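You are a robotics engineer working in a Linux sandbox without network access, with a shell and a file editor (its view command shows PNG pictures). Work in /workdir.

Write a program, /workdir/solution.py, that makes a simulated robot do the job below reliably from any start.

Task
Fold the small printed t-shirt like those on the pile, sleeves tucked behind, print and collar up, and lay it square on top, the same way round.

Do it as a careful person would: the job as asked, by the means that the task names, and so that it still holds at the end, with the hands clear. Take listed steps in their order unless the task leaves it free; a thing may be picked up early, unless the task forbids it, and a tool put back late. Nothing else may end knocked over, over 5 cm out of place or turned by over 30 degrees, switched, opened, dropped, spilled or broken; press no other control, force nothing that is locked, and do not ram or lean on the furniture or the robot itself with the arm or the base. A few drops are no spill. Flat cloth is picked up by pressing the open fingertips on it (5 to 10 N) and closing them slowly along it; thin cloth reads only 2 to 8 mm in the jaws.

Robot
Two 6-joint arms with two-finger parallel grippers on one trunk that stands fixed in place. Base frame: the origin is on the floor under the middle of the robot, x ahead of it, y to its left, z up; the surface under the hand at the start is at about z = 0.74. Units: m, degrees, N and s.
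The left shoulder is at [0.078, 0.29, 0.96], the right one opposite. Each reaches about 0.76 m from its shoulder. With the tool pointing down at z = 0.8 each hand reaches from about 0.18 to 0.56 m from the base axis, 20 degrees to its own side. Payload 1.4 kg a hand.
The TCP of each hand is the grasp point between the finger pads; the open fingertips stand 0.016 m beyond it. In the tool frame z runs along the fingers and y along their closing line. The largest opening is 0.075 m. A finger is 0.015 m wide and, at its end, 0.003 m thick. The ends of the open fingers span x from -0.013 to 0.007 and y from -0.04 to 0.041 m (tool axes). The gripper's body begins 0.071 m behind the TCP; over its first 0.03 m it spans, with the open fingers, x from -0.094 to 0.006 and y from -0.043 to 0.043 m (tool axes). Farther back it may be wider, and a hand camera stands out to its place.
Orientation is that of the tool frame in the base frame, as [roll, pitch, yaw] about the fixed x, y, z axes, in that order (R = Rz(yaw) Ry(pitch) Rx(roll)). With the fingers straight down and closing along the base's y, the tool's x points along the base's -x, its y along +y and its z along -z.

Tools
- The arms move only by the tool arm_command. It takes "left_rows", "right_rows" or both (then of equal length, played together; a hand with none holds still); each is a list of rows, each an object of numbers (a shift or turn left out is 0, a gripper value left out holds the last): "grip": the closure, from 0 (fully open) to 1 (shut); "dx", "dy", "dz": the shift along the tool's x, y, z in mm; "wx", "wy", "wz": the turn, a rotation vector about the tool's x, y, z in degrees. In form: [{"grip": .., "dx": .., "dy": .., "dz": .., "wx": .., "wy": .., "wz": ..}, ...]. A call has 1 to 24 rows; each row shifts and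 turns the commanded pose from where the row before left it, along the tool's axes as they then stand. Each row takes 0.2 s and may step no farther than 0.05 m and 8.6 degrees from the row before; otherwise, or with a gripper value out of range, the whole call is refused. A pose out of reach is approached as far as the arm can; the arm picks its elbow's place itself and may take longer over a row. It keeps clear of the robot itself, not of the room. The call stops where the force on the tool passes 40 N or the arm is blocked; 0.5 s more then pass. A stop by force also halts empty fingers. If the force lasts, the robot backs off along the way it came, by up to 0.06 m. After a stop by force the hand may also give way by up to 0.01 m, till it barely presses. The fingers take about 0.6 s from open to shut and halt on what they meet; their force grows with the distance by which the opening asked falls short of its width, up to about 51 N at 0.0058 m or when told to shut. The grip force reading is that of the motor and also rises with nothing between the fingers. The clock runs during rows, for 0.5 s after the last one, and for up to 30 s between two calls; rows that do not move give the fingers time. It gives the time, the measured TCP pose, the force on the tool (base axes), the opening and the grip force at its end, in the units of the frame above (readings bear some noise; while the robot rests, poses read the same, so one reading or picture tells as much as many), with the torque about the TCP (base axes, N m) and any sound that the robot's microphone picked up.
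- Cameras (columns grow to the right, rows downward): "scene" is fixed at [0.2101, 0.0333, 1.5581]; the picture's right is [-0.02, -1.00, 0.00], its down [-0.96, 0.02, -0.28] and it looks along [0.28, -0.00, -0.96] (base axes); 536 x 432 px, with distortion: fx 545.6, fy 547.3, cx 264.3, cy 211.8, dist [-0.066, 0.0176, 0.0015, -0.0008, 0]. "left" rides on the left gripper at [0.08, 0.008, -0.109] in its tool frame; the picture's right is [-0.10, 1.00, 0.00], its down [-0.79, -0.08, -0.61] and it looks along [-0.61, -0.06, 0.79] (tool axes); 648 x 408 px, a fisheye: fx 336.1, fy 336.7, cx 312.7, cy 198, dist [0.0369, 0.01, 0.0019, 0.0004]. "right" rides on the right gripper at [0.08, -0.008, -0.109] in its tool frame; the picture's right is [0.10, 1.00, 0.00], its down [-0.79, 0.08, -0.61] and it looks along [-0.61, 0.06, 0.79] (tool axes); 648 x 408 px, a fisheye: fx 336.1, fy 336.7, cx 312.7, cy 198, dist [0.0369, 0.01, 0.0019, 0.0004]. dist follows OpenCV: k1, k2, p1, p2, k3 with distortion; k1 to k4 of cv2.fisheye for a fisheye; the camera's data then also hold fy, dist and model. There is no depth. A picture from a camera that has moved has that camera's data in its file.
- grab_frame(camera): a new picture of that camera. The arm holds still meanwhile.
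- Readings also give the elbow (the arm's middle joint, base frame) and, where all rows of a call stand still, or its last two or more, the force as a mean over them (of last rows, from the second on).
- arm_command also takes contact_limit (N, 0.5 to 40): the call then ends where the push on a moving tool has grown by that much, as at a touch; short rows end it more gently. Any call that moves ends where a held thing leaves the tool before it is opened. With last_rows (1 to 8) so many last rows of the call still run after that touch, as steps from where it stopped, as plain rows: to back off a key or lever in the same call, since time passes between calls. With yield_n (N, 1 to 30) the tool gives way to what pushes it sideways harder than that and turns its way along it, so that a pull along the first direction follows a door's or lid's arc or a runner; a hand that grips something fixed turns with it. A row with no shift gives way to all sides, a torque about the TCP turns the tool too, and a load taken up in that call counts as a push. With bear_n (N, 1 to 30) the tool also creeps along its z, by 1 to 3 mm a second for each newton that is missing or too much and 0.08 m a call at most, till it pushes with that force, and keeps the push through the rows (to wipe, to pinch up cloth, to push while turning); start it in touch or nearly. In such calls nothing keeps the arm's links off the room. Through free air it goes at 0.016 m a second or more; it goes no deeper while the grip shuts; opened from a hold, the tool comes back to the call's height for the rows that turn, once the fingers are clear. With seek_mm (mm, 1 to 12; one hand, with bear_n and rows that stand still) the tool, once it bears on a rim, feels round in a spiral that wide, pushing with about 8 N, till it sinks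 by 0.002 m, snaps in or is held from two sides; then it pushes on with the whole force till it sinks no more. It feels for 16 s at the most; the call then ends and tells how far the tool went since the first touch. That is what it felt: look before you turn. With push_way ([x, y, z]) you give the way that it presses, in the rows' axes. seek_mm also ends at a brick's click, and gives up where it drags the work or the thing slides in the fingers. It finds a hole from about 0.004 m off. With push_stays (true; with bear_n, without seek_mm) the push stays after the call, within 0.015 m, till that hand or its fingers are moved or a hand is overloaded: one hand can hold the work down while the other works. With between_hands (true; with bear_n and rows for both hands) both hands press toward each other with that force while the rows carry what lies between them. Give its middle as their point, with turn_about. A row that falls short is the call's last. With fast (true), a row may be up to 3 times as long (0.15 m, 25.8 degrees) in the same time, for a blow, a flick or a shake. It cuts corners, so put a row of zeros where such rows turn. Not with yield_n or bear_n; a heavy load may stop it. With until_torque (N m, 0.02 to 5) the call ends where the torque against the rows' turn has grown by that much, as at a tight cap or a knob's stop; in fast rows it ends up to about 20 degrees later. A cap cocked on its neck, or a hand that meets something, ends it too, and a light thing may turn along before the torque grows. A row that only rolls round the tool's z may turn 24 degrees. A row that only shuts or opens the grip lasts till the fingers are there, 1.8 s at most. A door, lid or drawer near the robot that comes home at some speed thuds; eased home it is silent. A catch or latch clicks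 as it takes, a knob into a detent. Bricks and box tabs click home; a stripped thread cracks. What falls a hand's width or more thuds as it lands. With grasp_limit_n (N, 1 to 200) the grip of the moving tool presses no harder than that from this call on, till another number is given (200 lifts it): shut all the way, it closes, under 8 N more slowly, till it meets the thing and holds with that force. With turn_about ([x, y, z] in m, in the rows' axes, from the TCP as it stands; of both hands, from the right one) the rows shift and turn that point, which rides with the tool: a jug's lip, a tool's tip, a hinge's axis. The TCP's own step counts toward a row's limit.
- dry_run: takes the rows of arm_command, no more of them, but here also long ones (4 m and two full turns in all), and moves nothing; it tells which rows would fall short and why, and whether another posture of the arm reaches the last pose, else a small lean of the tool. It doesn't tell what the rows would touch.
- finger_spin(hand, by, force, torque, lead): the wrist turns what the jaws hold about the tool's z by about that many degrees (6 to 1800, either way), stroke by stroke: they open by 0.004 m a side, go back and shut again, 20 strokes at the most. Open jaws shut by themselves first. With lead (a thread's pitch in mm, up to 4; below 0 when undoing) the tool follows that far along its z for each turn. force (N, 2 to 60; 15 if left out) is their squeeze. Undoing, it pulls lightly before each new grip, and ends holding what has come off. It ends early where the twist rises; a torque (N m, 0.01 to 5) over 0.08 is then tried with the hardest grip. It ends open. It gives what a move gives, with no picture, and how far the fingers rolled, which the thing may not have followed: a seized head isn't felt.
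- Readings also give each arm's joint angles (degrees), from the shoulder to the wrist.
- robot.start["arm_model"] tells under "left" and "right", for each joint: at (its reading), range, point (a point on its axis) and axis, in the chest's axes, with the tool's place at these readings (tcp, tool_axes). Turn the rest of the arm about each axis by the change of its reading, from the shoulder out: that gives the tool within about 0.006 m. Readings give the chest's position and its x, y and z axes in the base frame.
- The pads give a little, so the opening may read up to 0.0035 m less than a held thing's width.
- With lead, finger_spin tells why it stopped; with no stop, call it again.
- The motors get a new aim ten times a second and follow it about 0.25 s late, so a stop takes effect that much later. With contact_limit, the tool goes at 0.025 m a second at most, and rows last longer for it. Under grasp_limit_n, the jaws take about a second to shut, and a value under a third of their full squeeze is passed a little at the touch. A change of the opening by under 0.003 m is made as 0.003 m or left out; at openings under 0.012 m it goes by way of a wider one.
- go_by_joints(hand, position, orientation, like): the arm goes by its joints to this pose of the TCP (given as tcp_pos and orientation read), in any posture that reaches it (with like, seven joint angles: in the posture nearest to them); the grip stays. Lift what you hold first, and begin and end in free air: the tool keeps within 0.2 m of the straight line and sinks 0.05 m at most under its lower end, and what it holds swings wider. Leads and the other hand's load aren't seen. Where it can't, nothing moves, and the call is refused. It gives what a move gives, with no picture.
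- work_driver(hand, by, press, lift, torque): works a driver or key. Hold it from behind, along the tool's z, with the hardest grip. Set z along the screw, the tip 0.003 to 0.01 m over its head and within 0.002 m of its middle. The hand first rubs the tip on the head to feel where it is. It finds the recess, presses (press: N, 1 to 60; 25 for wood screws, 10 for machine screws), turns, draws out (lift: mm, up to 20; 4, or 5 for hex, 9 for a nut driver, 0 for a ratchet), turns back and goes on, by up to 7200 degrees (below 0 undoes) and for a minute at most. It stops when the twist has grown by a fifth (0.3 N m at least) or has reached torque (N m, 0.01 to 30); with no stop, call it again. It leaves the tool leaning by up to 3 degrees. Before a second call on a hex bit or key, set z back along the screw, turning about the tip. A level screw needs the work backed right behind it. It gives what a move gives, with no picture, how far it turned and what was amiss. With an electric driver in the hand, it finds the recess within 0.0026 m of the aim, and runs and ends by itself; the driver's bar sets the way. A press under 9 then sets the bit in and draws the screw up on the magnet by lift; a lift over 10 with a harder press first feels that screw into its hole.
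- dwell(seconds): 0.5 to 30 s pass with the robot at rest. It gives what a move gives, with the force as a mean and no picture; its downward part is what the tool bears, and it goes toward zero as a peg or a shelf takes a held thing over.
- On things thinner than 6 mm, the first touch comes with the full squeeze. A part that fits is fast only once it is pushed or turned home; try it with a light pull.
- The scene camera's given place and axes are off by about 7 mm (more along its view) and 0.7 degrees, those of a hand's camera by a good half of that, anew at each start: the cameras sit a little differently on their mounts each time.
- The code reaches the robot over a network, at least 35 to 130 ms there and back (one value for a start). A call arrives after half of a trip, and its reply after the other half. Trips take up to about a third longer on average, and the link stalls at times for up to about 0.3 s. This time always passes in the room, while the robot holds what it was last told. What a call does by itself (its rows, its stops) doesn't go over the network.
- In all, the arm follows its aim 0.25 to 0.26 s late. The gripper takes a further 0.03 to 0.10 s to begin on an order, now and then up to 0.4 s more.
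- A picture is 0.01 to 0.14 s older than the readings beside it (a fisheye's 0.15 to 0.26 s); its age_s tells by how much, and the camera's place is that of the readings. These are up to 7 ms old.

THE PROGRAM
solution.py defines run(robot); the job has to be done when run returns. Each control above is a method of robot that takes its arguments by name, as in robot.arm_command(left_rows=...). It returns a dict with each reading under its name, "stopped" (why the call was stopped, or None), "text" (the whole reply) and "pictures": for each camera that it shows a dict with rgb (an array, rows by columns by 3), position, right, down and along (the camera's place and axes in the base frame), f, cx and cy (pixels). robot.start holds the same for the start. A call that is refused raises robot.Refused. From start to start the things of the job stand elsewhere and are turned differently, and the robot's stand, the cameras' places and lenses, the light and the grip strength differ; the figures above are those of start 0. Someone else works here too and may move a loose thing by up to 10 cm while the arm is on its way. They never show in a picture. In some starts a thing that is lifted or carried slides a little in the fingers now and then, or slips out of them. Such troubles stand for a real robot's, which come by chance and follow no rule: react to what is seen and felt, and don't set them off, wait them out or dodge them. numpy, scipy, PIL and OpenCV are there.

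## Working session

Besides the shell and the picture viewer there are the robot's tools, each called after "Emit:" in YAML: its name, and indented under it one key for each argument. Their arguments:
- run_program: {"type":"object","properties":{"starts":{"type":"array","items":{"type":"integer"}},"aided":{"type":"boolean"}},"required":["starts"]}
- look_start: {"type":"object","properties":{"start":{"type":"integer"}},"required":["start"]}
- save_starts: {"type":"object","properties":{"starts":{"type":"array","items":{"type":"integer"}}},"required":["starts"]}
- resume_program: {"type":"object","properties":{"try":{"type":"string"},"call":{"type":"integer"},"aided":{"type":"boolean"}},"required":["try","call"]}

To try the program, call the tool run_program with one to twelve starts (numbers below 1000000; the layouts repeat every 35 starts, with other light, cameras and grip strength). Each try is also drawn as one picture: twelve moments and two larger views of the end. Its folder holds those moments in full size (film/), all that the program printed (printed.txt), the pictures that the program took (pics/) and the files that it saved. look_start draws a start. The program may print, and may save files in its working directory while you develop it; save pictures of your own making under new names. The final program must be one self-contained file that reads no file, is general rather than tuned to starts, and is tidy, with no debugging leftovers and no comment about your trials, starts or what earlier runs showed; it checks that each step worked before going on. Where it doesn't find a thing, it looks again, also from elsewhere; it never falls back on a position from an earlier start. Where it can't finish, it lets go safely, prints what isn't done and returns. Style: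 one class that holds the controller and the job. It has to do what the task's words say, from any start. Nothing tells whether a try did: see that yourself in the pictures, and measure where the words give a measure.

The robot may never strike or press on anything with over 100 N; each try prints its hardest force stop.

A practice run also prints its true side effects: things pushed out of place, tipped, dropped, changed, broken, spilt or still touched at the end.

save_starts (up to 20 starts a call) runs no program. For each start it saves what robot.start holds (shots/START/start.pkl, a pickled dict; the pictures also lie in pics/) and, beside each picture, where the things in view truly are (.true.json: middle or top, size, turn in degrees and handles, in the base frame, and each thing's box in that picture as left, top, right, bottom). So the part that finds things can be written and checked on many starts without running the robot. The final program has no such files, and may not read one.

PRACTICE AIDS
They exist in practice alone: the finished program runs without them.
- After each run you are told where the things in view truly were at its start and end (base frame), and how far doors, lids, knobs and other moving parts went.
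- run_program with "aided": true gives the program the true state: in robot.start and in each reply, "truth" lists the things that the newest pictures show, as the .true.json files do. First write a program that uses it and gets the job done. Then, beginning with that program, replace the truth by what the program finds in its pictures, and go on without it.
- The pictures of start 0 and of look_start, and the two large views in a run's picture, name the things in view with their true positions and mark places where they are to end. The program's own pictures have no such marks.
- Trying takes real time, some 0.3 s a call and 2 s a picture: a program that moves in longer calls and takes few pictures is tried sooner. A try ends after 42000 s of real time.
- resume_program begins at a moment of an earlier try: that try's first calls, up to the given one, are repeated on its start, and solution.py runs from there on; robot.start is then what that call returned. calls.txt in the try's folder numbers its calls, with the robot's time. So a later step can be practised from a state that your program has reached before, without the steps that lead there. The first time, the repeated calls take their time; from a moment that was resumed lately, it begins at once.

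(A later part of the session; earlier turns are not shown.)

```bash
cd /workdir; sed -n 760,1075p solution.py
```

```text
    def press_on(self, spots, opening, force):
        """Sets the open fingertips down on these spots."""
        self.move(self.above(spots, 0.06, opening=opening), self.above(spots, 0.02, step=0.02))
        with contextlib.suppress(Blocked):
            self.move(self.above(spots, 0, step=0.01))
        # The soft joints press by how far the command lies beyond the touch, which may have come early.
        for press in (force, 0.7 * force):
            touch = {hand: (np.r_[point, max(TABLE, self.true_chain(hand, self.joints(hand))[0][2] - 0.002)], axes)
                     for hand, (point, axes) in spots.items()}
            with contextlib.suppress(Blocked):
                return self.move(dict(touch, press=press, rows=2))
        raise Trouble("the fingertips don't get down on the cloth")

    def holds(self, hand):
        return 0.001 < self.reading[hand + '_opening'] < 0.015

    def pinch(self, spots):
        """Pinches up the cloth on these spots, trying again where the jaws stay empty."""
        self.spots.update(spots)
        for force in (7, 9, 10):
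            self.press_on(spots, PINCH_OPENING, force)
            self.set_jaws(spots, 0, grasp_limit_n=45)
            spots = {hand: spot for hand, spot in spots.items() if not self.holds(hand)}
            if not spots:
                return
            self.set_jaws(spots, 0.02)
        raise Trouble('the jaws found no cloth')

    def carry(self, *path):
        self.move(*path)
        if not all(map(self.holds, SIDE)):
            raise Trouble('the cloth slipped from the jaws')

    def release(self):
        self.spots = {}
        self.set_jaws(SIDE, 0.022)
        self.move(self.raised(0.08), self.aside())

    def put_back(self):
        """Lays what the hands still hold down where they pinched it, and clears them."""
        if self.spots:
            height = max(self.goal[hand][0][2] for hand in self.spots) - TABLE
            with contextlib.suppress(Trouble):
                self.move(self.above(self.spots, height, step=0.03), self.above(self.spots, 0.02, step=0.02))
        # Hands that can't rise where they are go ahead first, away from their arms' bases.
        for height, ahead in ((0, 0), (0.01, 0.04), (0.01, 0.04)):
            with contextlib.suppress(Trouble):
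                self.move(self.raised(height, ahead))
                return self.release()

    def pull_closer(self, shirt, by):
        """Slides the flat shirt by its hem toward the robot."""
        def spots(u, v):
            return {hand: (place(shirt, u, v * side), tool(shirt[2], -15)) for hand, side in SIDE.items()}

        end = spots(0.03 - by, 0.1)
        self.move(self.above(spots(0.03, 0.12), 0.14))
        self.press_on(spots(0.03, 0.1), OPEN, 4)
        self.move(self.above(end, 0, press=4, step=0.01), self.above(end, 0, rows=2))
        self.move(self.raised(0.1, step=0.03), self.aside())

    def tuck(self, shirt, end, side, lift, beyond):
        """Lifts the shirt by that side's fold line and lays it in the end frame with the side underneath.

        The far hand takes the shoulder, the other one the hem.
        """
        def on_line(frame, u, out=0.0):
            return place(frame, u, self.fold_line(side, u) + side * out)

        def hanging(frame, out, height, roll, step):
            point = {'step': step}
            for hand, u in along.items():
                tip = on_line(frame, u + (0.004 if hand == far else -0.004), out)
                lean = -side * inward * roll
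                if hand == near:
                    crowding = inward * (tip[1] - 0.003 * frame[2])
                    lean = max(lean, np.interp(crowding, [-0.14, -0.04, 0.07], [-35, 0, 38]))
                turned = spin(UP * np.radians(frame[2] - shirt[2])) @ spots[hand][1]
                point[hand] = (np.r_[tip, TABLE + height], leaned(turned, frame[2] + 90 * inward, lean))
            return point

        far, near, inward = self.far, OTHER[self.far], SIDE[self.far]
        along = {near: max(HEM_U, HEM_X - 0.015 - on_line(shirt, 0)[0]), far: SHOULDER_U}
        while self.distance(far, on_line(shirt, along[far])) > PINCH_REACH + 0.01:
            along[far] -= 0.005
            if along[far] < PRINT_U:
                raise Trouble("the shirt's shoulder is out of reach")
        hem, shoulder = (on_line(shirt, u) for u in along.values())
        spots = {near: (hem, tool(shirt[2], np.interp(hem[0], [0.22, 0.29], [-22, 0]))),
                 far: (shoulder, self.reaching(far, shoulder, shirt[2]))}
        over = {hand: (np.r_[point + 0.07 * SIDE[hand] * way(shirt[2] + 90), 0.88], axes)
                for hand, (point, axes) in spots.items()}
        lean = np.interp(hem[1] * inward, [-0.05, 0.08], [0, 38])
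        if lean > 8:
            # The near hand pinches first and leans out of the other arm's way.
            self.move({near: over[near]})
            self.pinch({near: spots[near]})
            self.move({near: (np.r_[hem, TABLE + 0.01], leaned(spots[near][1], shirt[2] + 90 * inward, lean)),
                       far: over[far]})
            self.pinch({far: spots[far]})
        else:
            self.move(over)
            self.pinch(spots)
        back = lift - 0.03
        high = hanging(end, -back, lift, 20, 0.035)
        self.carry(hanging(shirt, -0.025, 0.06, 6, 0.03),
                   hanging((shirt + end) / 2, -0.6 * back, 0.9 * lift, 14, 0.035), high, high)
        self.carry(hanging(end, 0.01 - back, lift - 0.025, 20, 0.02), hanging(end, -0.045, 0.075, 20, 0.022),
                   hanging(end, beyond - 0.012, 0.03, 20, 0.02), hanging(end, beyond, 0.018, 20, 0.02))
        self.release()

    def pinch_fold(self, strip):
        """Pinches all layers of the strip at both ends of its last fold. Gives how far from the middle.

        Where one hand misses the tucked side, both pinch anew, so that they gather the same length of cloth.
        """
        spread = dict.fromkeys(SIDE, FOLD_PINCH)
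        self.move(self.above({hand: self.fold_spot(hand, strip, FOLD_U, FOLD_PINCH + 0.04) for hand in SIDE}, 0.15))
        for next_out in (0.007, -0.005, None):
            self.pinch({hand: self.fold_spot(hand, strip, FOLD_U, spread[hand]) for hand in SIDE})
            thin = [hand for hand in SIDE if self.reading[hand + '_opening'] < ALL_LAYERS]
            if not thin or next_out is None:
                return spread
            spread.update(dict.fromkeys(thin, FOLD_PINCH + next_out))
            self.set_jaws(SIDE, PINCH_OPENING)

    def fold_spot(self, hand, frame, u, out, roll=0.0):
        """The place so far out on that hand's side of the frame, and tool axes that point inward and close along u."""
        tilt = FOLD_TILTS[hand != hand_for(self.pile)] + roll
        return place(frame, u, out * SIDE[hand]), tool(frame[2] - 90 * SIDE[hand], tilt)

    def lay_on(self, strip):
        """Lifts the strip by its middle, so that it hangs in two halves, and lays it on the pile."""
        def held(frame, u, height, step, rolls, **more):
            point = dict(more, step=step)
            for hand in SIDE:
                spot = self.fold_spot(hand, frame, u + lead[hand], spread[hand] + 0.003, rolls[hand])
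                point.update(self.above({hand: spot}, height + (droop if hand == near else -droop)))
            return point

        spread, lead = self.pinch_fold(strip), dict.fromkeys(SIDE, 0.0)
        near, level, edge = hand_for(self.pile), self.top - TABLE, FOLDED_LENGTH / 2
        rolls, hanging = {hand: FOLD_ROLLS[hand != near] for hand in SIDE}, level + UPPER_LENGTH
        droop = DROOP * (self.far != near)
        # Too much roll buckles the collar: what the long reach adds to it, the hand next to the pile takes off.
        landing = held(self.pile, edge + 0.01, hanging, 0, rolls)
        added = sum(-SIDE[hand] * self.forced_turn(hand, *landing[hand])[:2] for hand in SIDE) @ way(self.pile[2])
        eased = dict(rolls, **{near: rolls[near] - EASING * max(0, np.degrees(added) - SPARE_ROLL)})
        lift = (held(strip, FOLD_U + 0.01, 0.12, 0.03, dict.fromkeys(SIDE, 0)),
                held(strip, FOLD_U + 0.02, hanging + 0.04, 0.04, eased))
        # A wrist that can't turn all the way with the shirt draws its corner back, and so is led ahead.
        laid = held(self.pile, -edge, level + 0.025, 0, rolls)
        lead = {hand: 0.016 * side * self.forced_turn(hand, *laid[hand])[2] for hand, side in SIDE.items()}
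        self.carry(*lift, held(self.pile, edge + 0.01, hanging + 0.04, 0.035, eased),
                   held(self.pile, edge + 0.01, hanging + 0.035, 0.035, eased, rows=2))
        self.carry(held(self.pile, edge + 0.01, hanging, 0.02, eased),
                   held(self.pile, 0.04 - edge, level + 0.035, 0.025, rolls),
                   held(self.pile, 0.02 - edge, level + 0.025, 0.02, rolls))
        self.release()

    def press_top(self, spots, opening, force, stroke=(0, 0)):
        """Presses the open fingertips on the shirt at each spot (u, v) of the pile, and draws them along the stroke."""
        def at(spot, height, **more):
            hand, point = hand_for(self.pile), place(self.pile, *spot)
            pose = np.r_[point, self.top + TOP_LEVEL + height], self.reaching(hand, point, self.pile[2])
            return dict({hand: pose}, **more)

        self.move(at((0, 0), 0.1, opening=opening))
        for spot in spots:
            end = np.add(spot, stroke)
            try:
                self.move(at(spot, 0.05), at(spot, 0.006, step=0.025), at(spot, 0, press=force, rows=2),
                          at(end, 0, press=force, step=0.006, rows=0), at(end, 0.006, rows=2),
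                          at(end, 0.055, step=0.03))
            except Blocked:
                self.move(self.raised(0.055, step=0.03))
        self.move(at((0, 0), 0.1))

    def slide_pile(self, forward, by):
        """Pushes the pile from its side, by so much toward its left and, as far as friction allows, forward."""
        def at(v, z, **more):
            u = slant * (v - toward * FOLDED_WIDTH / 3) - 0.015
            return dict({hand: (np.r_[place(self.pile, u, v - toward * FOLDED_WIDTH / 2), z], axes)}, **more)

        hand, toward, slant = hand_for(self.pile), np.sign(by), np.clip(forward / by, -SLANT, SLANT)
        tilt, gap = (-12, 0.04) if toward == SIDE[hand] else (0, 0.02)
        axes, low, high = tool(self.pile[2] - 90 * toward, tilt), TABLE + 0.009, self.top + 0.13
        self.move(at(-toward * gap, high, opening=OPEN), at(-toward * gap, self.top + 0.04, step=0.03),
                  at(-toward * gap, low, step=0.015))
        self.move(at(by, low, step=0.008), at(by, low), at(by - toward * 0.012, low, step=0.01),
                  at(by - toward * 0.02, high, step=0.03))
        self.pile = shifted(self.pile, slant * by, by)

    def slide_needed(self):
        """The shift (u, v) that brings the pile's far edge within reach of both hands; only the first one slants."""
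        hand = OTHER[hand_for(self.pile)]
        forward = PILE_X - self.pile[0] if self.pile[0] > PILE_X + 0.02 and self.home is None else 0.0
        for by in np.arange(-forward / SLANT, 0.25, 0.005):
            farthest = place(self.pile, forward + FOLDED_LENGTH / 2 + 0.01, (FOLD_PINCH + by) * SIDE[hand])
            if self.distance(hand, farthest) < CARRY_REACH:
                return (forward, by * SIDE[hand]) if by > 0.012 else (0.0, 0.0)
        raise Trouble('the pile is out of reach')

    # ---- The job ----

    def find_things(self):
        self.move(self.aside())
        shirt = self.calibrate(self.find_shirt())
        self.calibrate_scene(shirt)
        self.find_pile(shirt)

    def tuck_first_side(self):
        shirt = self.find_shirt()
        self.far = 'right' if place(shirt, 0.05)[1] > -0.012 else 'left'
        side = SIDE[self.far]
        line = self.fold_line(side, SHOULDER_U)
        for _ in range(3):
            excess = self.distance(self.far, place(shirt, SHOULDER_U, line)) - PINCH_REACH
            room = shirt[0] - HEM_X + 0.01
            if excess < 0.005 or room < 0.02:
                break
            self.pull_closer(shirt, min(1.15 * excess + 0.01, room))
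            shirt = self.find_shirt()
        # The shirt is laid down turned toward the far hand's arm, which can then reach its other shoulder.
        end = np.array([HEM_X, side * max(-0.035, side * shirt[1] + 0.02), 20 * side])
        if side * self.pile[1] > 0:
            for pile, room in ((self.pile, 0.06), (shifted(self.pile, *self.slide_needed()), 0.04)):
                gap = (side * local(end, place(pile, *whole(FOLDED_HALF).T))[:, 1]).min() - abs(line)
                end[1] -= side * max(0, room - gap)
        self.tuck(shirt, end, side, LIFTS[0], 0.0)
        self.shirt = self.find_tucked(end, side)

    def tuck_second_side(self):
        shirt = self.find_tucked(self.shirt, SIDE[self.far])
        self.tuck(shirt, shirt, -SIDE[self.far], LIFTS[1], 0.008)
        self.shirt = self.find_strip(shirt)

    def fold_onto_pile(self):
        """Folds the strip onto the pile, which is first brought within reach if need be."""
        self.find_pile(self.shirt)
        for _ in range(2):
            shift = self.slide_needed()
            if any(shift):
                self.home = self.pile if self.home is None else self.home
                self.slide_pile(*shift)
                self.find_pile(self.shirt)
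        self.lay_on(self.find_strip(self.shirt))

    def straighten(self):
        """Strokes one shoulder or the other outward till the upper half lies in the middle and its collar is taut."""
        for slack in COLLAR_SLACKS:
            mark, points = self.look_at_top()
            collar, (u, v) = local(self.pile, place(mark, *COLLAR))[1], local(self.pile, points).T
            across = v[np.abs(u - SHOULDER[0]) < 0.022]
            room = {side: max(0, FARTHEST_EDGE - (side * across).max(initial=0)) for side in (1, -1)}
            off = 0.4 * collar + 0.3 * (room[-1] - room[1])
            side = -1 if off > 0 else 1
            hollow, bump = neckline(u, v - collar)
            by = min(abs(off) + slack * (hollow < HOLLOW or bump > BUMP), room[side])
            if by < LEEWAY:
                return
            stroke = (0.005, side * np.interp(by, *STROKES))
            self.press_top([(SHOULDER[0], collar + side * SHOULDER[1])], 0.02, STROKE_FORCE, stroke)

    def make_neat(self):
        """Strokes the folded shirt straight, pats it flat and checks how it lies."""
        self.straighten()
        self.press_top(itertools.product((-0.08, -0.037, 0.006, 0.05), (-0.045, 0.045)), 0.045, PAT_FORCE)
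        mark, points = self.look_at_top()
        collar, (u, v) = local(self.pile, place(mark, *COLLAR))[1], local(self.pile, points).T
        if np.abs(local(self.pile, mark)).max() > 0.03 or abs(collar) > 0.025:
            raise Trouble("the shirt doesn't lie square on the pile")
        if (beyond_edges(self.pile, points) > OVERHANG).sum() > 20:
            raise Trouble("the shirt sticks out over the pile's edge")
        if neckline(u, v - collar)[0] < HOLLOW:
            raise Trouble("the shirt's collar is crumpled")

    def slide_pile_home(self):
        """Slides the pile back to where it stood, and follows it by the print on its top."""
        if self.home is None:
            return
        offset = self.look_at_top()[0][:2] - self.pile[:2]
        for _ in range(3):
            forward, by = local(self.pile, self.home)
            self.slide_pile(forward, by + np.copysign(0.006, by))
            self.pile[:2] = self.look_at_top()[0][:2] - offset
            if (np.abs(local(self.pile, self.home)) < [0.04, 0.025]).all():
                return
        raise Trouble("the pile doesn't slide back")

    def attempt(self, step):
        """Does a step; where that goes wrong, lets go and does it once more. Tells whether it worked."""
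        for _ in range(2):
            try:
                step()
                return True
            except Trouble as trouble:
                print(f"Trouble in '{title(step)}': {trouble}")
                self.put_back()
                # The hands take the second look at the table's near edge.
                self.blind |= GRID[..., 0] < HEM_X + 0.03
        return False

    def run(self):
        steps = [self.find_things, self.tuck_first_side, self.tuck_second_side, self.fold_onto_pile, self.make_neat]
        undone = list(itertools.dropwhile(self.attempt, steps))
        if not self.attempt(self.slide_pile_home):
            undone.append(self.slide_pile_home)
        print('Not done: ' + ', '.join(map(title, undone)) if undone else 'The shirt lies folded on the pile.')


def run(robot):
    ShirtFolder(robot).run()
```

```bash
cd /workdir; ls runs | tail -8; ls runs/061* | head -30; d=$(ls -d runs/061*/*673* 2>/dev/null | head -1); echo $d; ls $d; ls $d/pics | head -80; cat $d/calls.txt | cut -c1-150 | tail -70
```

```text
061_start675
061_start676
061_start677
061_start678
061_start679
061_start680
061_start681
061_start682
runs/061_start671:
calls.txt
film
film.png
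pics
printed.txt
solution.py

runs/061_start672:
calls.txt
film
film.png
pics
printed.txt
solution.py

runs/061_start673:
calls.txt
film
film.png
pics
printed.txt
solution.py

runs/061_start674:
calls.txt
film
film.png
pics
printed.txt

__pycache__
dev
pics
runs
shots
solution.py
solution_030.py
solution_034.py
solution_041.py
solution_052.py
solution_060.py
src
src_021
src_028
src_029
src_030
src_034
src_041
src_050
src_052
src_060
start0ls: cannot access '/pics': No such file or directory
cat: /calls.txt: No such file or directory
```

```bash
cd /workdir; cat dev/build.sh; echo ------; cat dev/devsub.py; echo ------; cat dev/replay.py; echo ------; cat dev/rb.sh; echo -----; cat dev/res_head.py; echo -----; cat dev/rp3.py; echo ----; tail -30 dev/ends.txt; nproc; df -h /workdir | tail -1
```

```text
#!/bin/bash
# build.sh [variants file]: dev build; build.sh final: the program alone
cd /workdir
if [ "$1" = final ]; then cat src/*.py > solution.py; else cat src/[a-y]*.py dev/devsub.py ${1:-dev/novars.py} > solution.py; fi
------


import os,sys,time,json,traceback
NO=int(os.getcwd().split('start')[-1].split('_')[0])
def note(*a):
    with open('log.txt','a') as f: print(*[np.round(x,4).tolist() if isinstance(x,(np.ndarray,float)) else x for x in a],file=f)
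def caller():
    f=sys._getframe(2); o=[]
    while f and f.f_code.co_name!='run':
        if f.f_code.co_name not in('move','set_jaws','send','look','wrapped','carry'): o.append(f.f_code.co_name)
        f=f.f_back
    return o[0] if o else 'run'
class Dev(ShirtFolder):
    t0=time.time()
    def send(s,rows,**k):
        try: super().send(rows,**k)
        finally: s.record(rows,k,caller())
    def record(s,rows,k,tag):
        R=s.reading
        if 'grasp_limit_n' in k: tag='close'
        o=f"{tag:10s} t={R['time']} r={time.time()-s.t0:.0f} n{len(rows)}"
        for h in SIDE:
            p=s.true_chain(h,s.joints(h))[0]
            o+=" | %.3f %.3f %.3f e(%d %d %d) Fz%.0f o%.1f"%(*p,*np.round((p-s.goal[h][0])*1000),R[h+'_force'][2],1000*R[h+'_opening'])
        extra=[l for l in R['text'].split('\n') if l and not l.startswith(('left_','right_','time','chest','left joints','right joints','stops so'))]
        if extra: o+='\n      ! '+' | '.join(extra).replace('out of reach, approached as far as the arm can','OOR')[:260]
        note(o)
        with open('rec.jsonl','a') as f: print(json.dumps(dict(tag=tag,t=R['time'],**{h:dict(q=R[h+'_joint angles'],F=R[h+'_force'],g=s.goal[h][0].tolist()) for h in SIDE})),file=f)
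    widths=np.zeros(1)
    def along_edges(s,*a):
        r=super().along_edges(*a); s.widths=r[2]; return r
    def look_at_top(s):
        m,p=super().look_at_top(); note('>> inspect',np.r_[local(s.pile,m),m[2]-s.pile[2],beyond_edges(s.pile,p).max(initial=0),local(s.pile,place(m,*COLLAR))[1]]); return m,p
    def topz(s,tag):
        T=[t for t in s.robot.grab_frame(camera='right').get('truth',[]) if t['name'].startswith('small')]
        with open('views.jsonl','a') as f: print(json.dumps(dict(tag='topz',name='right',truth=T)),file=f)
        if T: note('TOP',tag,round(1000*(T[0]['top_z']-0.802)),round(1000*(T[0]['centre'][2]-0.802)))
    def put_back(s):
        note('SAY put_back',traceback.format_exc()[-200:].replace('\n',' ')); super().put_back()
    npic=0
    def look(s,camera):
        g=s.robot.grab_frame; out={}
        class Tap:
            def grab_frame(_,camera): out.update(g(camera=camera)); return out
        rob,s.robot=s.robot,Tap()
        try: p=super().look(camera)
        finally: s.robot=rob
        c=s.corrected(p); s.npic+=1; tag=caller()
        if tag=='look_at': tag=[f.name for f in traceback.extract_stack() if f.name not in('look','look_at')][-1]
        with open('views.jsonl','a') as f: print(json.dumps(dict(tag=tag,name=camera,sum=int(p['rgb'].sum()),raw={k:np.asarray(v).tolist() for k,v in p.items() if k not in('rgb','smooth')},errors=s.errors.tolist(),truth=[t for t in out.get('truth',[]) if t['name'].startswith(('small','folded'))],**{k:np.asarray(c[k]).tolist() for k in('position','right','down','along','f','fy','cx','cy','dist','model')})),file=f)
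        return p
    def align(s,*a,**k):
        r=super().align(*a,**k); note('   align',r,s.errors[THING]); return r
def logged(name):
    f=getattr(Dev,name)
    def wrapped(s,*a,**k):
        r=f(s,*a,**k); note(">>",name,*(r if isinstance(r,tuple) else [s.pile,s.top] if 'pile' in name else [r,np.round(s.widths[::3]*1000)] if 'strip' in name else [r])); return r
    setattr(Dev,name,wrapped)
for n in [n for n in vars(ShirtFolder) if n.startswith(('find_','calibrate','measure_')) and n!='find_things']: logged(n)
def run(robot):
    globals().update(VARS.get(NO,{})); note(VARS.get(NO,{}))
    try: globals().get('JOB',Dev.run)(Dev(robot))
    except Exception: note(traceback.format_exc()); print(traceback.format_exc()[-300:])
------
# replay.py run:start ...: the state after the lay-on of final-build tries, from their pictures
exec(open('/workdir/dev/vw.py').read())
class Done(Exception): pass
class Rob:
    class Refused(Exception): pass
    def __init__(s,n,d):
        s.start=pickle.load(open(f'/workdir/shots/{n}/start.pkl','rb')); s.files=[f for f in sorted(glob.glob(d+'/pics/*.json')) if '/000_' not in f]; s.k=0; s.mount={}
        for h in SIDE:
            R=Rotation.from_euler('xyz',s.start[h+'_orientation'],degrees=True).as_matrix(); p=s.start['pictures'][h]
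            s.mount[h]=(R.T@(np.array(p['position'])-s.start[h+'_tcp_pos']),R.T@np.array([p['right'],p['down'],p['along']]).T)
    def grab_frame(s,camera):
        f=s.files[s.k]; s.k+=1; assert f.endswith(camera+'.json'),(f,camera)
        p=json.load(open(f)); p['rgb']=cv2.imread(f[:-4]+'png')[...,::-1].copy(); c=s.c
        if camera in SIDE:
            R=np.array([p['right'],p['down'],p['along']]).T@s.mount[camera][1].T; tip=np.array(p['position'])-R@s.mount[camera][0]+R@TIP; q=c.posture[camera].copy()
            for _ in range(8):
                t,A,J=c.chain(camera,q); q+=np.linalg.solve(J,np.r_[tip-t,unspin(spin(unspin(R))@A.T)])
            c.reading[camera+'_joint angles']=np.insert(np.degrees(q),2,0)
        return dict(pictures={camera:p})
class Re(ShirtFolder):
    def send(s,rows,**k):
        s.reading=dict(s.reading,text='')
        for h in SIDE: s.reading[h+'_joint angles']=np.insert(np.degrees(s.posture[h]),2,0); s.reading[h+'_opening']=0.006
    def straighten(s): raise Done
if __name__=='__main__':
  S={}
  for a in sys.argv[1:]:
    run,n=a.split(':')
    for n,d in tries(run,n):
        r=Rob(n,d); c=r.c=Re(r)
        try: c.run()
        except Done: pass
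        calls=[l.split() for l in open(d+'/calls.txt')]; g=[int(l[0]) for l in calls if l[-1]=='grab_frame']
        S[n]=dict(pile=c.pile.tolist(),top=float(c.top),home=None if c.home is None else c.home.tolist(),errors=np.round(c.errors,6).tolist())
        print(os.path.basename(d),'resume at',g[r.k]-2,'next picture',os.path.basename(r.files[r.k]),c.pile,c.top,c.home,np.degrees(c.errors[31:37]),calls[g[r.k]-5:g[r.k]+1])
  m=Stub(0).start
  open('/workdir/dev/states.py','w').write('STATES='+repr(S)+'\nMODEL='+repr(json.loads(json.dumps(m['arm_model'],default=lambda a:a.tolist())))+'\n')
------
#!/bin/bash
cd /workdir; cat dev/states.py dev/res_head.py $1 > /tmp/resvars.py; dev/build.sh /tmp/resvars.py; python3 -m py_compile solution.py
-----
VARS={}
def truth(s,tag):
    T=s.robot.grab_frame(camera='right').get('truth',[]); S=[t for t in T if t['name'].startswith('small')]
    with open('views.jsonl','a') as f: print(json.dumps(dict(tag='topz',name='right',truth=[t for t in T if t['name'].startswith(('small','folded'))])),file=f)
    P=[p for p in T if p['name'].startswith('folded') and p['centre'][2]>0.785]
    if not S: return
    t=S[0]; F=np.r_[P[0]['centre'][:2],P[0]['yaw']+90] if P else s.pile; L=lambda p:np.round(1000*local(F,np.array(p))).astype(int).tolist()
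    m=f"{tag:8s} top {round(1000*(t['top_z']-0.802))} mid {L(t['centre'])} {round(1000*(t['centre'][2]-0.802))} neck {L(t['neck'])} {round(1000*(t['neck'][2]-0.802))} corners {sorted(L(t['corners']))} hem {L(t['own_corners'][:2])} pile {np.round(local(s.pile,F)*1000)}"
    note('TR',m); print(m)
def stroke(s,u,v,du,dv,yaw=0,opening=0.045,level=0.016,press=2):
    h=hand_for(s.pile)
    def at(u,v,height,**more): return dict({h:(np.r_[place(s.pile,u,v),s.top+height],tool(s.pile[2]+yaw))},**more)
    s.move(at(u,v,0.1,opening=opening),at(u,v,0.065))
    with contextlib.suppress(Blocked): s.move(at(u,v,level+0.008,step=0.025),at(u,v,level,press=press,rows=2))
    s.move(at(u+du,v+dv,level,press=press,step=0.006),at(u+du,v+dv,level+0.008,rows=2),at(u+du,v+dv,0.1,step=0.03))
    truth(s,'stroke')
def restore(s):
    S=STATES[NO]; s.errors=np.array(S['errors']); s.pile=np.array(S['pile']); s.top=S['top']
    R=s.reading; s.start_from_reading(SIDE)
    for h in SIDE: s.reading=s.robot.go_by_joints(hand=h,position=list(R[h+'_tcp_pos']),orientation=list(R[h+'_orientation']),like=list(R[h+'_joint angles']))
def run(robot):
    robot.start.setdefault('arm_model',MODEL)
    try:
        s=Dev(robot); restore(s); JOB(s)
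    except Exception: note(traceback.format_exc()); print(traceback.format_exc()[-300:])
-----
# rp3.py runs: replays final-build tries (source dir in SRC) and pickles each look at the top
import os
SRC=os.environ.get('SRC','src_041')
exec(open('/workdir/dev/replay.py').read().split("if __name__")[0].replace("exec(open('/workdir/dev/vw.py').read())","exec(open('/workdir/dev/vw.py').read().replace('/src/','/%s/'))"%SRC))
del Re.straighten
def one(a):
    n,d=a; r=Rob(n,d); c=r.c=Re(r); L=[]; vo=c.views_of; P=[]
    def views_of(p,t):
        P.clear()
        for x in vo(p,t): P.append(c.corrected(x)); yield x
    c.views_of=views_of; lt=c.look_at_top; pt=c.press_top
    def look():
        m,p=lt(); L.append(dict(mark=m,pts=p,pile=c.pile.copy(),top=c.top,pics=[{k:v for k,v in x.items() if k!='smooth'} for x in P],stroke=None)); return m,p
    def press(spots,o,f,stroke=(0,0)):
        spots=list(spots); L[-1]['stroke']=(spots[0],stroke); return pt(spots,o,f,stroke)
    c.look_at_top,c.press_top=look,press
    try: c.run()
    except Exception as e: print(n,repr(e))
    pickle.dump(L,open(f'/tmp/looks/{n}.pkl','wb')); return n,len(L)
if __name__=='__main__':
    import multiprocessing as mp
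    os.makedirs('/tmp/looks',exist_ok=True)
    with mp.Pool(2) as p:
        for x in p.imap(one,[t for run in sys.argv[1:] for t in tries(run) if t[0]!=631]): print(x,flush=True)
----
54 653 0.327 -0.398 -98  0.331 -0.394 -100  0.319 -0.392 0.815  0.432 -0.407 0.804
54 654 0.301 -0.376 -95  0.301 -0.376 -95  0.285 -0.373 0.816  0.402 -0.388 0.804
54 655 0.362 -0.406 -92  0.368 -0.402 -94  0.357 -0.399 0.816  0.472 -0.406 0.804
54 656 0.294 -0.379 -92  0.294 -0.379 -92  0.289 -0.367 0.813  0.4 -0.381 0.804
54 657 0.366 -0.329 -88  0.366 -0.329 -88  0.358 -0.327 0.814  0.469 -0.326 0.804
54 658 0.292 -0.339 -85  0.292 -0.339 -85  0.283 -0.341 0.815  0.393 -0.317 0.804
60 659 0.307 -0.353 -103  0.307 -0.353 -103  0.292 -0.352 0.816  0.395 -0.366 0.807
60 660 0.374 -0.389 -79  0.374 -0.389 -79  0.357 -0.385 0.814  0.464 -0.367 0.804
60 661 0.398 -0.325 -91  0.398 -0.325 -91  0.394 -0.316 0.815  0.507 -0.332 0.804
60 662 0.306 -0.345 -87  0.306 -0.345 -86  0.294 -0.343 0.816  0.388 -0.332 0.804
60 663 0.319 -0.464 -94  0.324 -0.466 -94  0.305 -0.461 0.816  0.421 -0.456 0.804
60 664 0.312 -0.337 -84  0.311 -0.337 -84  0.302 -0.337 0.816  0.411 -0.331 0.806
60 665 0.435 -0.326 -99  0.44 -0.323 -100  0.432 -0.316 0.816  0.543 -0.34 0.804
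60 666 0.318 -0.342 -89  0.318 -0.342 -89  0.306 -0.336 0.816  0.42 -0.342 0.804
60 667 0.346 -0.385 -87  0.346 -0.385 -87  0.333 -0.383 0.816  0.445 -0.371 0.804
60 668 0.376 -0.299 -92  0.376 -0.299 -92  0.368 -0.296 0.815  0.48 -0.303 0.804
60 669 0.362 -0.329 -103  0.362 -0.329 -103  0.352 -0.332 0.816  0.465 -0.373 0.805
60 670 0.379 -0.261 -81  0.379 -0.261 -81  0.372 -0.26 0.815  0.486 -0.249 0.804
61 671 0.334 -0.442 -81  0.335 -0.44 -82  0.321 -0.447 0.815  0.436 -0.433 0.804
61 672 0.302 -0.384 -78  0.302 -0.384 -78  0.293 -0.383 0.814  0.409 -0.364 0.804
61 673 0.438 -0.482 -88  0.429 -0.496 -96  0.423 -0.481 0.811  0.522 -0.49 0.821
61 674 0.306 -0.301 -87  0.306 -0.301 -86  0.288 -0.299 0.815  0.4 -0.277 0.804
61 675 0.35 -0.481 -94  0.35 -0.484 -96  0.333 -0.486 0.816  0.447 -0.483 0.804
61 676 0.34 -0.43 -92  0.342 -0.438 -94  0.329 -0.436 0.816  0.442 -0.449 0.804
61 677 0.345 -0.372 -77  0.345 -0.372 -77  0.325 -0.373 0.816  0.436 -0.353 0.804
61 678 0.378 -0.337 -80  0.378 -0.337 -80  0.364 -0.335 0.816  0.478 -0.309 0.804
61 679 0.423 -0.48 -86  0.422 -0.481 -85  0.415 -0.478 0.815  0.526 -0.464 0.804
61 680 0.308 -0.38 -95  0.308 -0.38 -95  0.289 -0.38 0.815  0.398 -0.379 0.81
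61 681 0.351 -0.365 -99  0.354 -0.364 -101  0.347 -0.36 0.816  0.461 -0.385 0.804
61 682 0.415 -0.333 -85  0.415 -0.333 -85  0.402 -0.332 0.815  0.509 -0.319 0.804
2
/dev/vda        252G  4.0G   78G   5% /
```

```bash
cd /workdir; ls runs | sed 's/_start.*//' | uniq -c | tail -30; ls runs/061_start673/film runs/061_start673/pics | head -150 | tr '\n' ' '; echo; cat runs/061_start673/calls.txt | cut -c1-150 | tr '\n' ';' | cut -c1-6000; cat runs/061_start673/printed.txt
```

```text
      1 026
      1 027
     12 028
     12 029
     12 030
     12 031
      6 032
     12 033
     12 034
      1 036
     12 037
     12 038
     12 039
     12 040
     12 041
     12 042
     11 043
      1 047
     12 048
      1 049
      1 050
      1 051
     12 052
     12 054
      2 056
      1 057
      1 058
      1 059
     12 060
     12 061
runs/061_start673/film: 00_0s.png 01_19s.png 02_41s.png 03_54s.png 04_71s.png 05_92s.png 06_104s.png 07_125s.png 08_158s.png 09_198s.png 10_247s.png 11_298s.png  runs/061_start673/pics: 000_left.json 000_left.png 000_right.json 000_right.png 000_scene.json 000_scene.png 002_scene.json 002_scene.png 004_left.json 004_left.png 007_left.json 007_left.png 009_left.json 009_left.png 012_left.json 012_left.png 014_left.json 014_left.png 017_left.json 017_left.png 019_left.json 019_left.png 023_right.json 023_right.png 026_right.json 026_right.png 028_right.json 028_right.png 031_right.json 031_right.png 033_right.json 033_right.png 036_right.json 036_right.png 038_right.json 038_right.png 041_scene.json 041_scene.png 042_scene.json 042_scene.png 044_right.json 044_right.png 046_right.json 046_right.png 049_right.json 049_right.png 051_right.json 051_right.png 054_scene.json 054_scene.png 074_scene.json 074_scene.png 075_scene.json 075_scene.png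 088_scene.json 088_scene.png 090_right.json 090_right.png 093_right.json 093_right.png 095_right.json 095_right.png 103_right.json 103_right.png 106_right.json 106_right.png 108_right.json 108_right.png 110_scene.json 110_scene.png 132_right.json 132_right.png 134_right.json 134_right.png 136_right.json 136_right.png 143_right.json 143_right.png 146_right.json 146_right.png 148_right.json 148_right.png 163_right.json 163_right.png 166_right.json 166_right.png 168_right.json 168_right.png 171_right.json 171_right.png 173_right.json 173_right.png 176_right.json 176_right.png 185_right.json 185_right.png 187_right.json 187_right.png 190_right.json 190_right.png 
1 2.4 s arm_command;2 2.4 s grab_frame;3 5.8 s arm_command;4 5.8 s grab_frame;5 8.8 s arm_command;6 8.8 s grab_frame;7 11.3 s arm_command;8 11.3 s grab_frame;9 14.2 s arm_command;10 14.3 s grab_frame;11 16.6 s arm_command;12 16.7 s grab_frame;13 19.3 s arm_command;14 19.4 s grab_frame;15 22.5 s arm_command;16 22.5 s grab_frame;17 25.2 s arm_command;18 27.5 s arm_command;19 27.6 s grab_frame;20 30.3 s arm_command;21 30.3 s grab_frame;22 32.8 s arm_command;23 32.8 s grab_frame;24 35.7 s arm_command;25 35.7 s grab_frame;26 38.2 s arm_command;27 38.3 s grab_frame;28 40.9 s arm_command;29 41.0 s grab_frame;30 44.0 s arm_command;31 44.1 s grab_frame;32 46.1 s arm_command;33 46.2 s grab_frame;34 46.3 s grab_frame;35 48.2 s arm_command;36 48.2 s grab_frame;37 50.6 s arm_command;38 50.7 s grab_frame;39 53.6 s arm_command;40 53.6 s grab_frame;41 57.1 s arm_command;42 57.2 s grab_frame;43 60.3 s arm_command;44 60.4 s grab_frame;45 62.8 s arm_command;46 64.4 s arm_command;47 65.4 s arm_command;48 66.3 s arm_command;49 68.3 s arm_command;50 71.5 s arm_command;51 73.0 s arm_command;52 74.0 s arm_command;53 75.2 s arm_command;54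 77.1 s arm_command;55 79.9 s arm_command;56 83.2 s arm_command;57 88.7 s arm_command;58 92.3 s arm_command;59 92.4 s grab_frame;60 92.6 s grab_frame;61 95.6 s arm_command;62 97.2 s arm_command;63 98.3 s arm_command;64 99.4 s arm_command;65 101.6 s arm_command;66 104.2 s arm_command;67 107.3 s arm_command;68 108.2 s arm_command;69 112.3 s arm_command;70 112.3 s grab_frame;71 115.6 s arm_command;72 115.7 s grab_frame;73 118.6 s arm_command;74 118.6 s grab_frame;75 122.1 s arm_command;76 122.2 s grab_frame;77 125.3 s arm_command;78 130.3 s arm_command;79 134.3 s arm_command;80 138.3 s arm_command;81 140.1 s arm_command;82 140.1 s grab_frame;83 142.8 s arm_command;84 142.8 s grab_frame;85 146.6 s arm_command;86 146.6 s grab_frame;87 149.8 s arm_command;88 149.9 s grab_frame;89 154.2 s arm_command;90 155.8 s arm_command;91 156.8 s arm_command;92 157.8 s arm_command;93 160.0 s arm_command;94 161.1 s arm_command;95 162.7 s arm_command;96 163.7 s arm_command;97 164.7 s arm_command;98 166.6 s arm_command;99 170.0 s arm_command;100 173.0 s arm_command;101 175.4 s arm_command;102 177.6 s arm_command;103 178.5 s arm_command;104 183.7 s arm_command;105 186.7 s arm_command;106 186.7 s grab_frame;107 189.5 s arm_command;108 189.6 s grab_frame;109 193.2 s arm_command;110 193.3 s grab_frame;111 196.3 s arm_command;112 198.1 s arm_command;113 201.4 s arm_command;114 202.6 s arm_command;115 206.0 s arm_command;116 206.1 s grab_frame;117 208.9 s arm_command;118 209.0 s grab_frame;119 212.6 s arm_command;120 212.7 s grab_frame;121 215.7 s arm_command;122 217.3 s arm_command;123 220.1 s arm_command;124 222.9 s arm_command;125 225.7 s arm_command;126 228.4 s arm_command;127 231.2 s arm_command;128 234.0 s arm_command;129 237.0 s arm_command;130 239.8 s arm_command;131 240.8 s arm_command;132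 244.3 s arm_command;133 244.4 s grab_frame;134 247.2 s arm_command;135 247.3 s grab_frame;136 250.9 s arm_command;137 250.9 s grab_frame;138 254.0 s arm_command;139 257.1 s arm_command;140 257.2 s grab_frame;141 260.0 s arm_command;142 260.1 s grab_frame;143 263.7 s arm_command;144 263.8 s grab_frame;145 266.8 s arm_command;146 270.1 s arm_command;147 273.2 s arm_command;148 277.9 s arm_command;149 282.4 s arm_command;150 285.8 s arm_command;151 289.0 s arm_command;152 289.0 s grab_frame;153 291.9 s arm_command;154 291.9 s grab_frame;155 295.4 s arm_command;156 295.4 s grab_frame;157 298.4 s arm_command;
The shirt lies folded on the pile.
```

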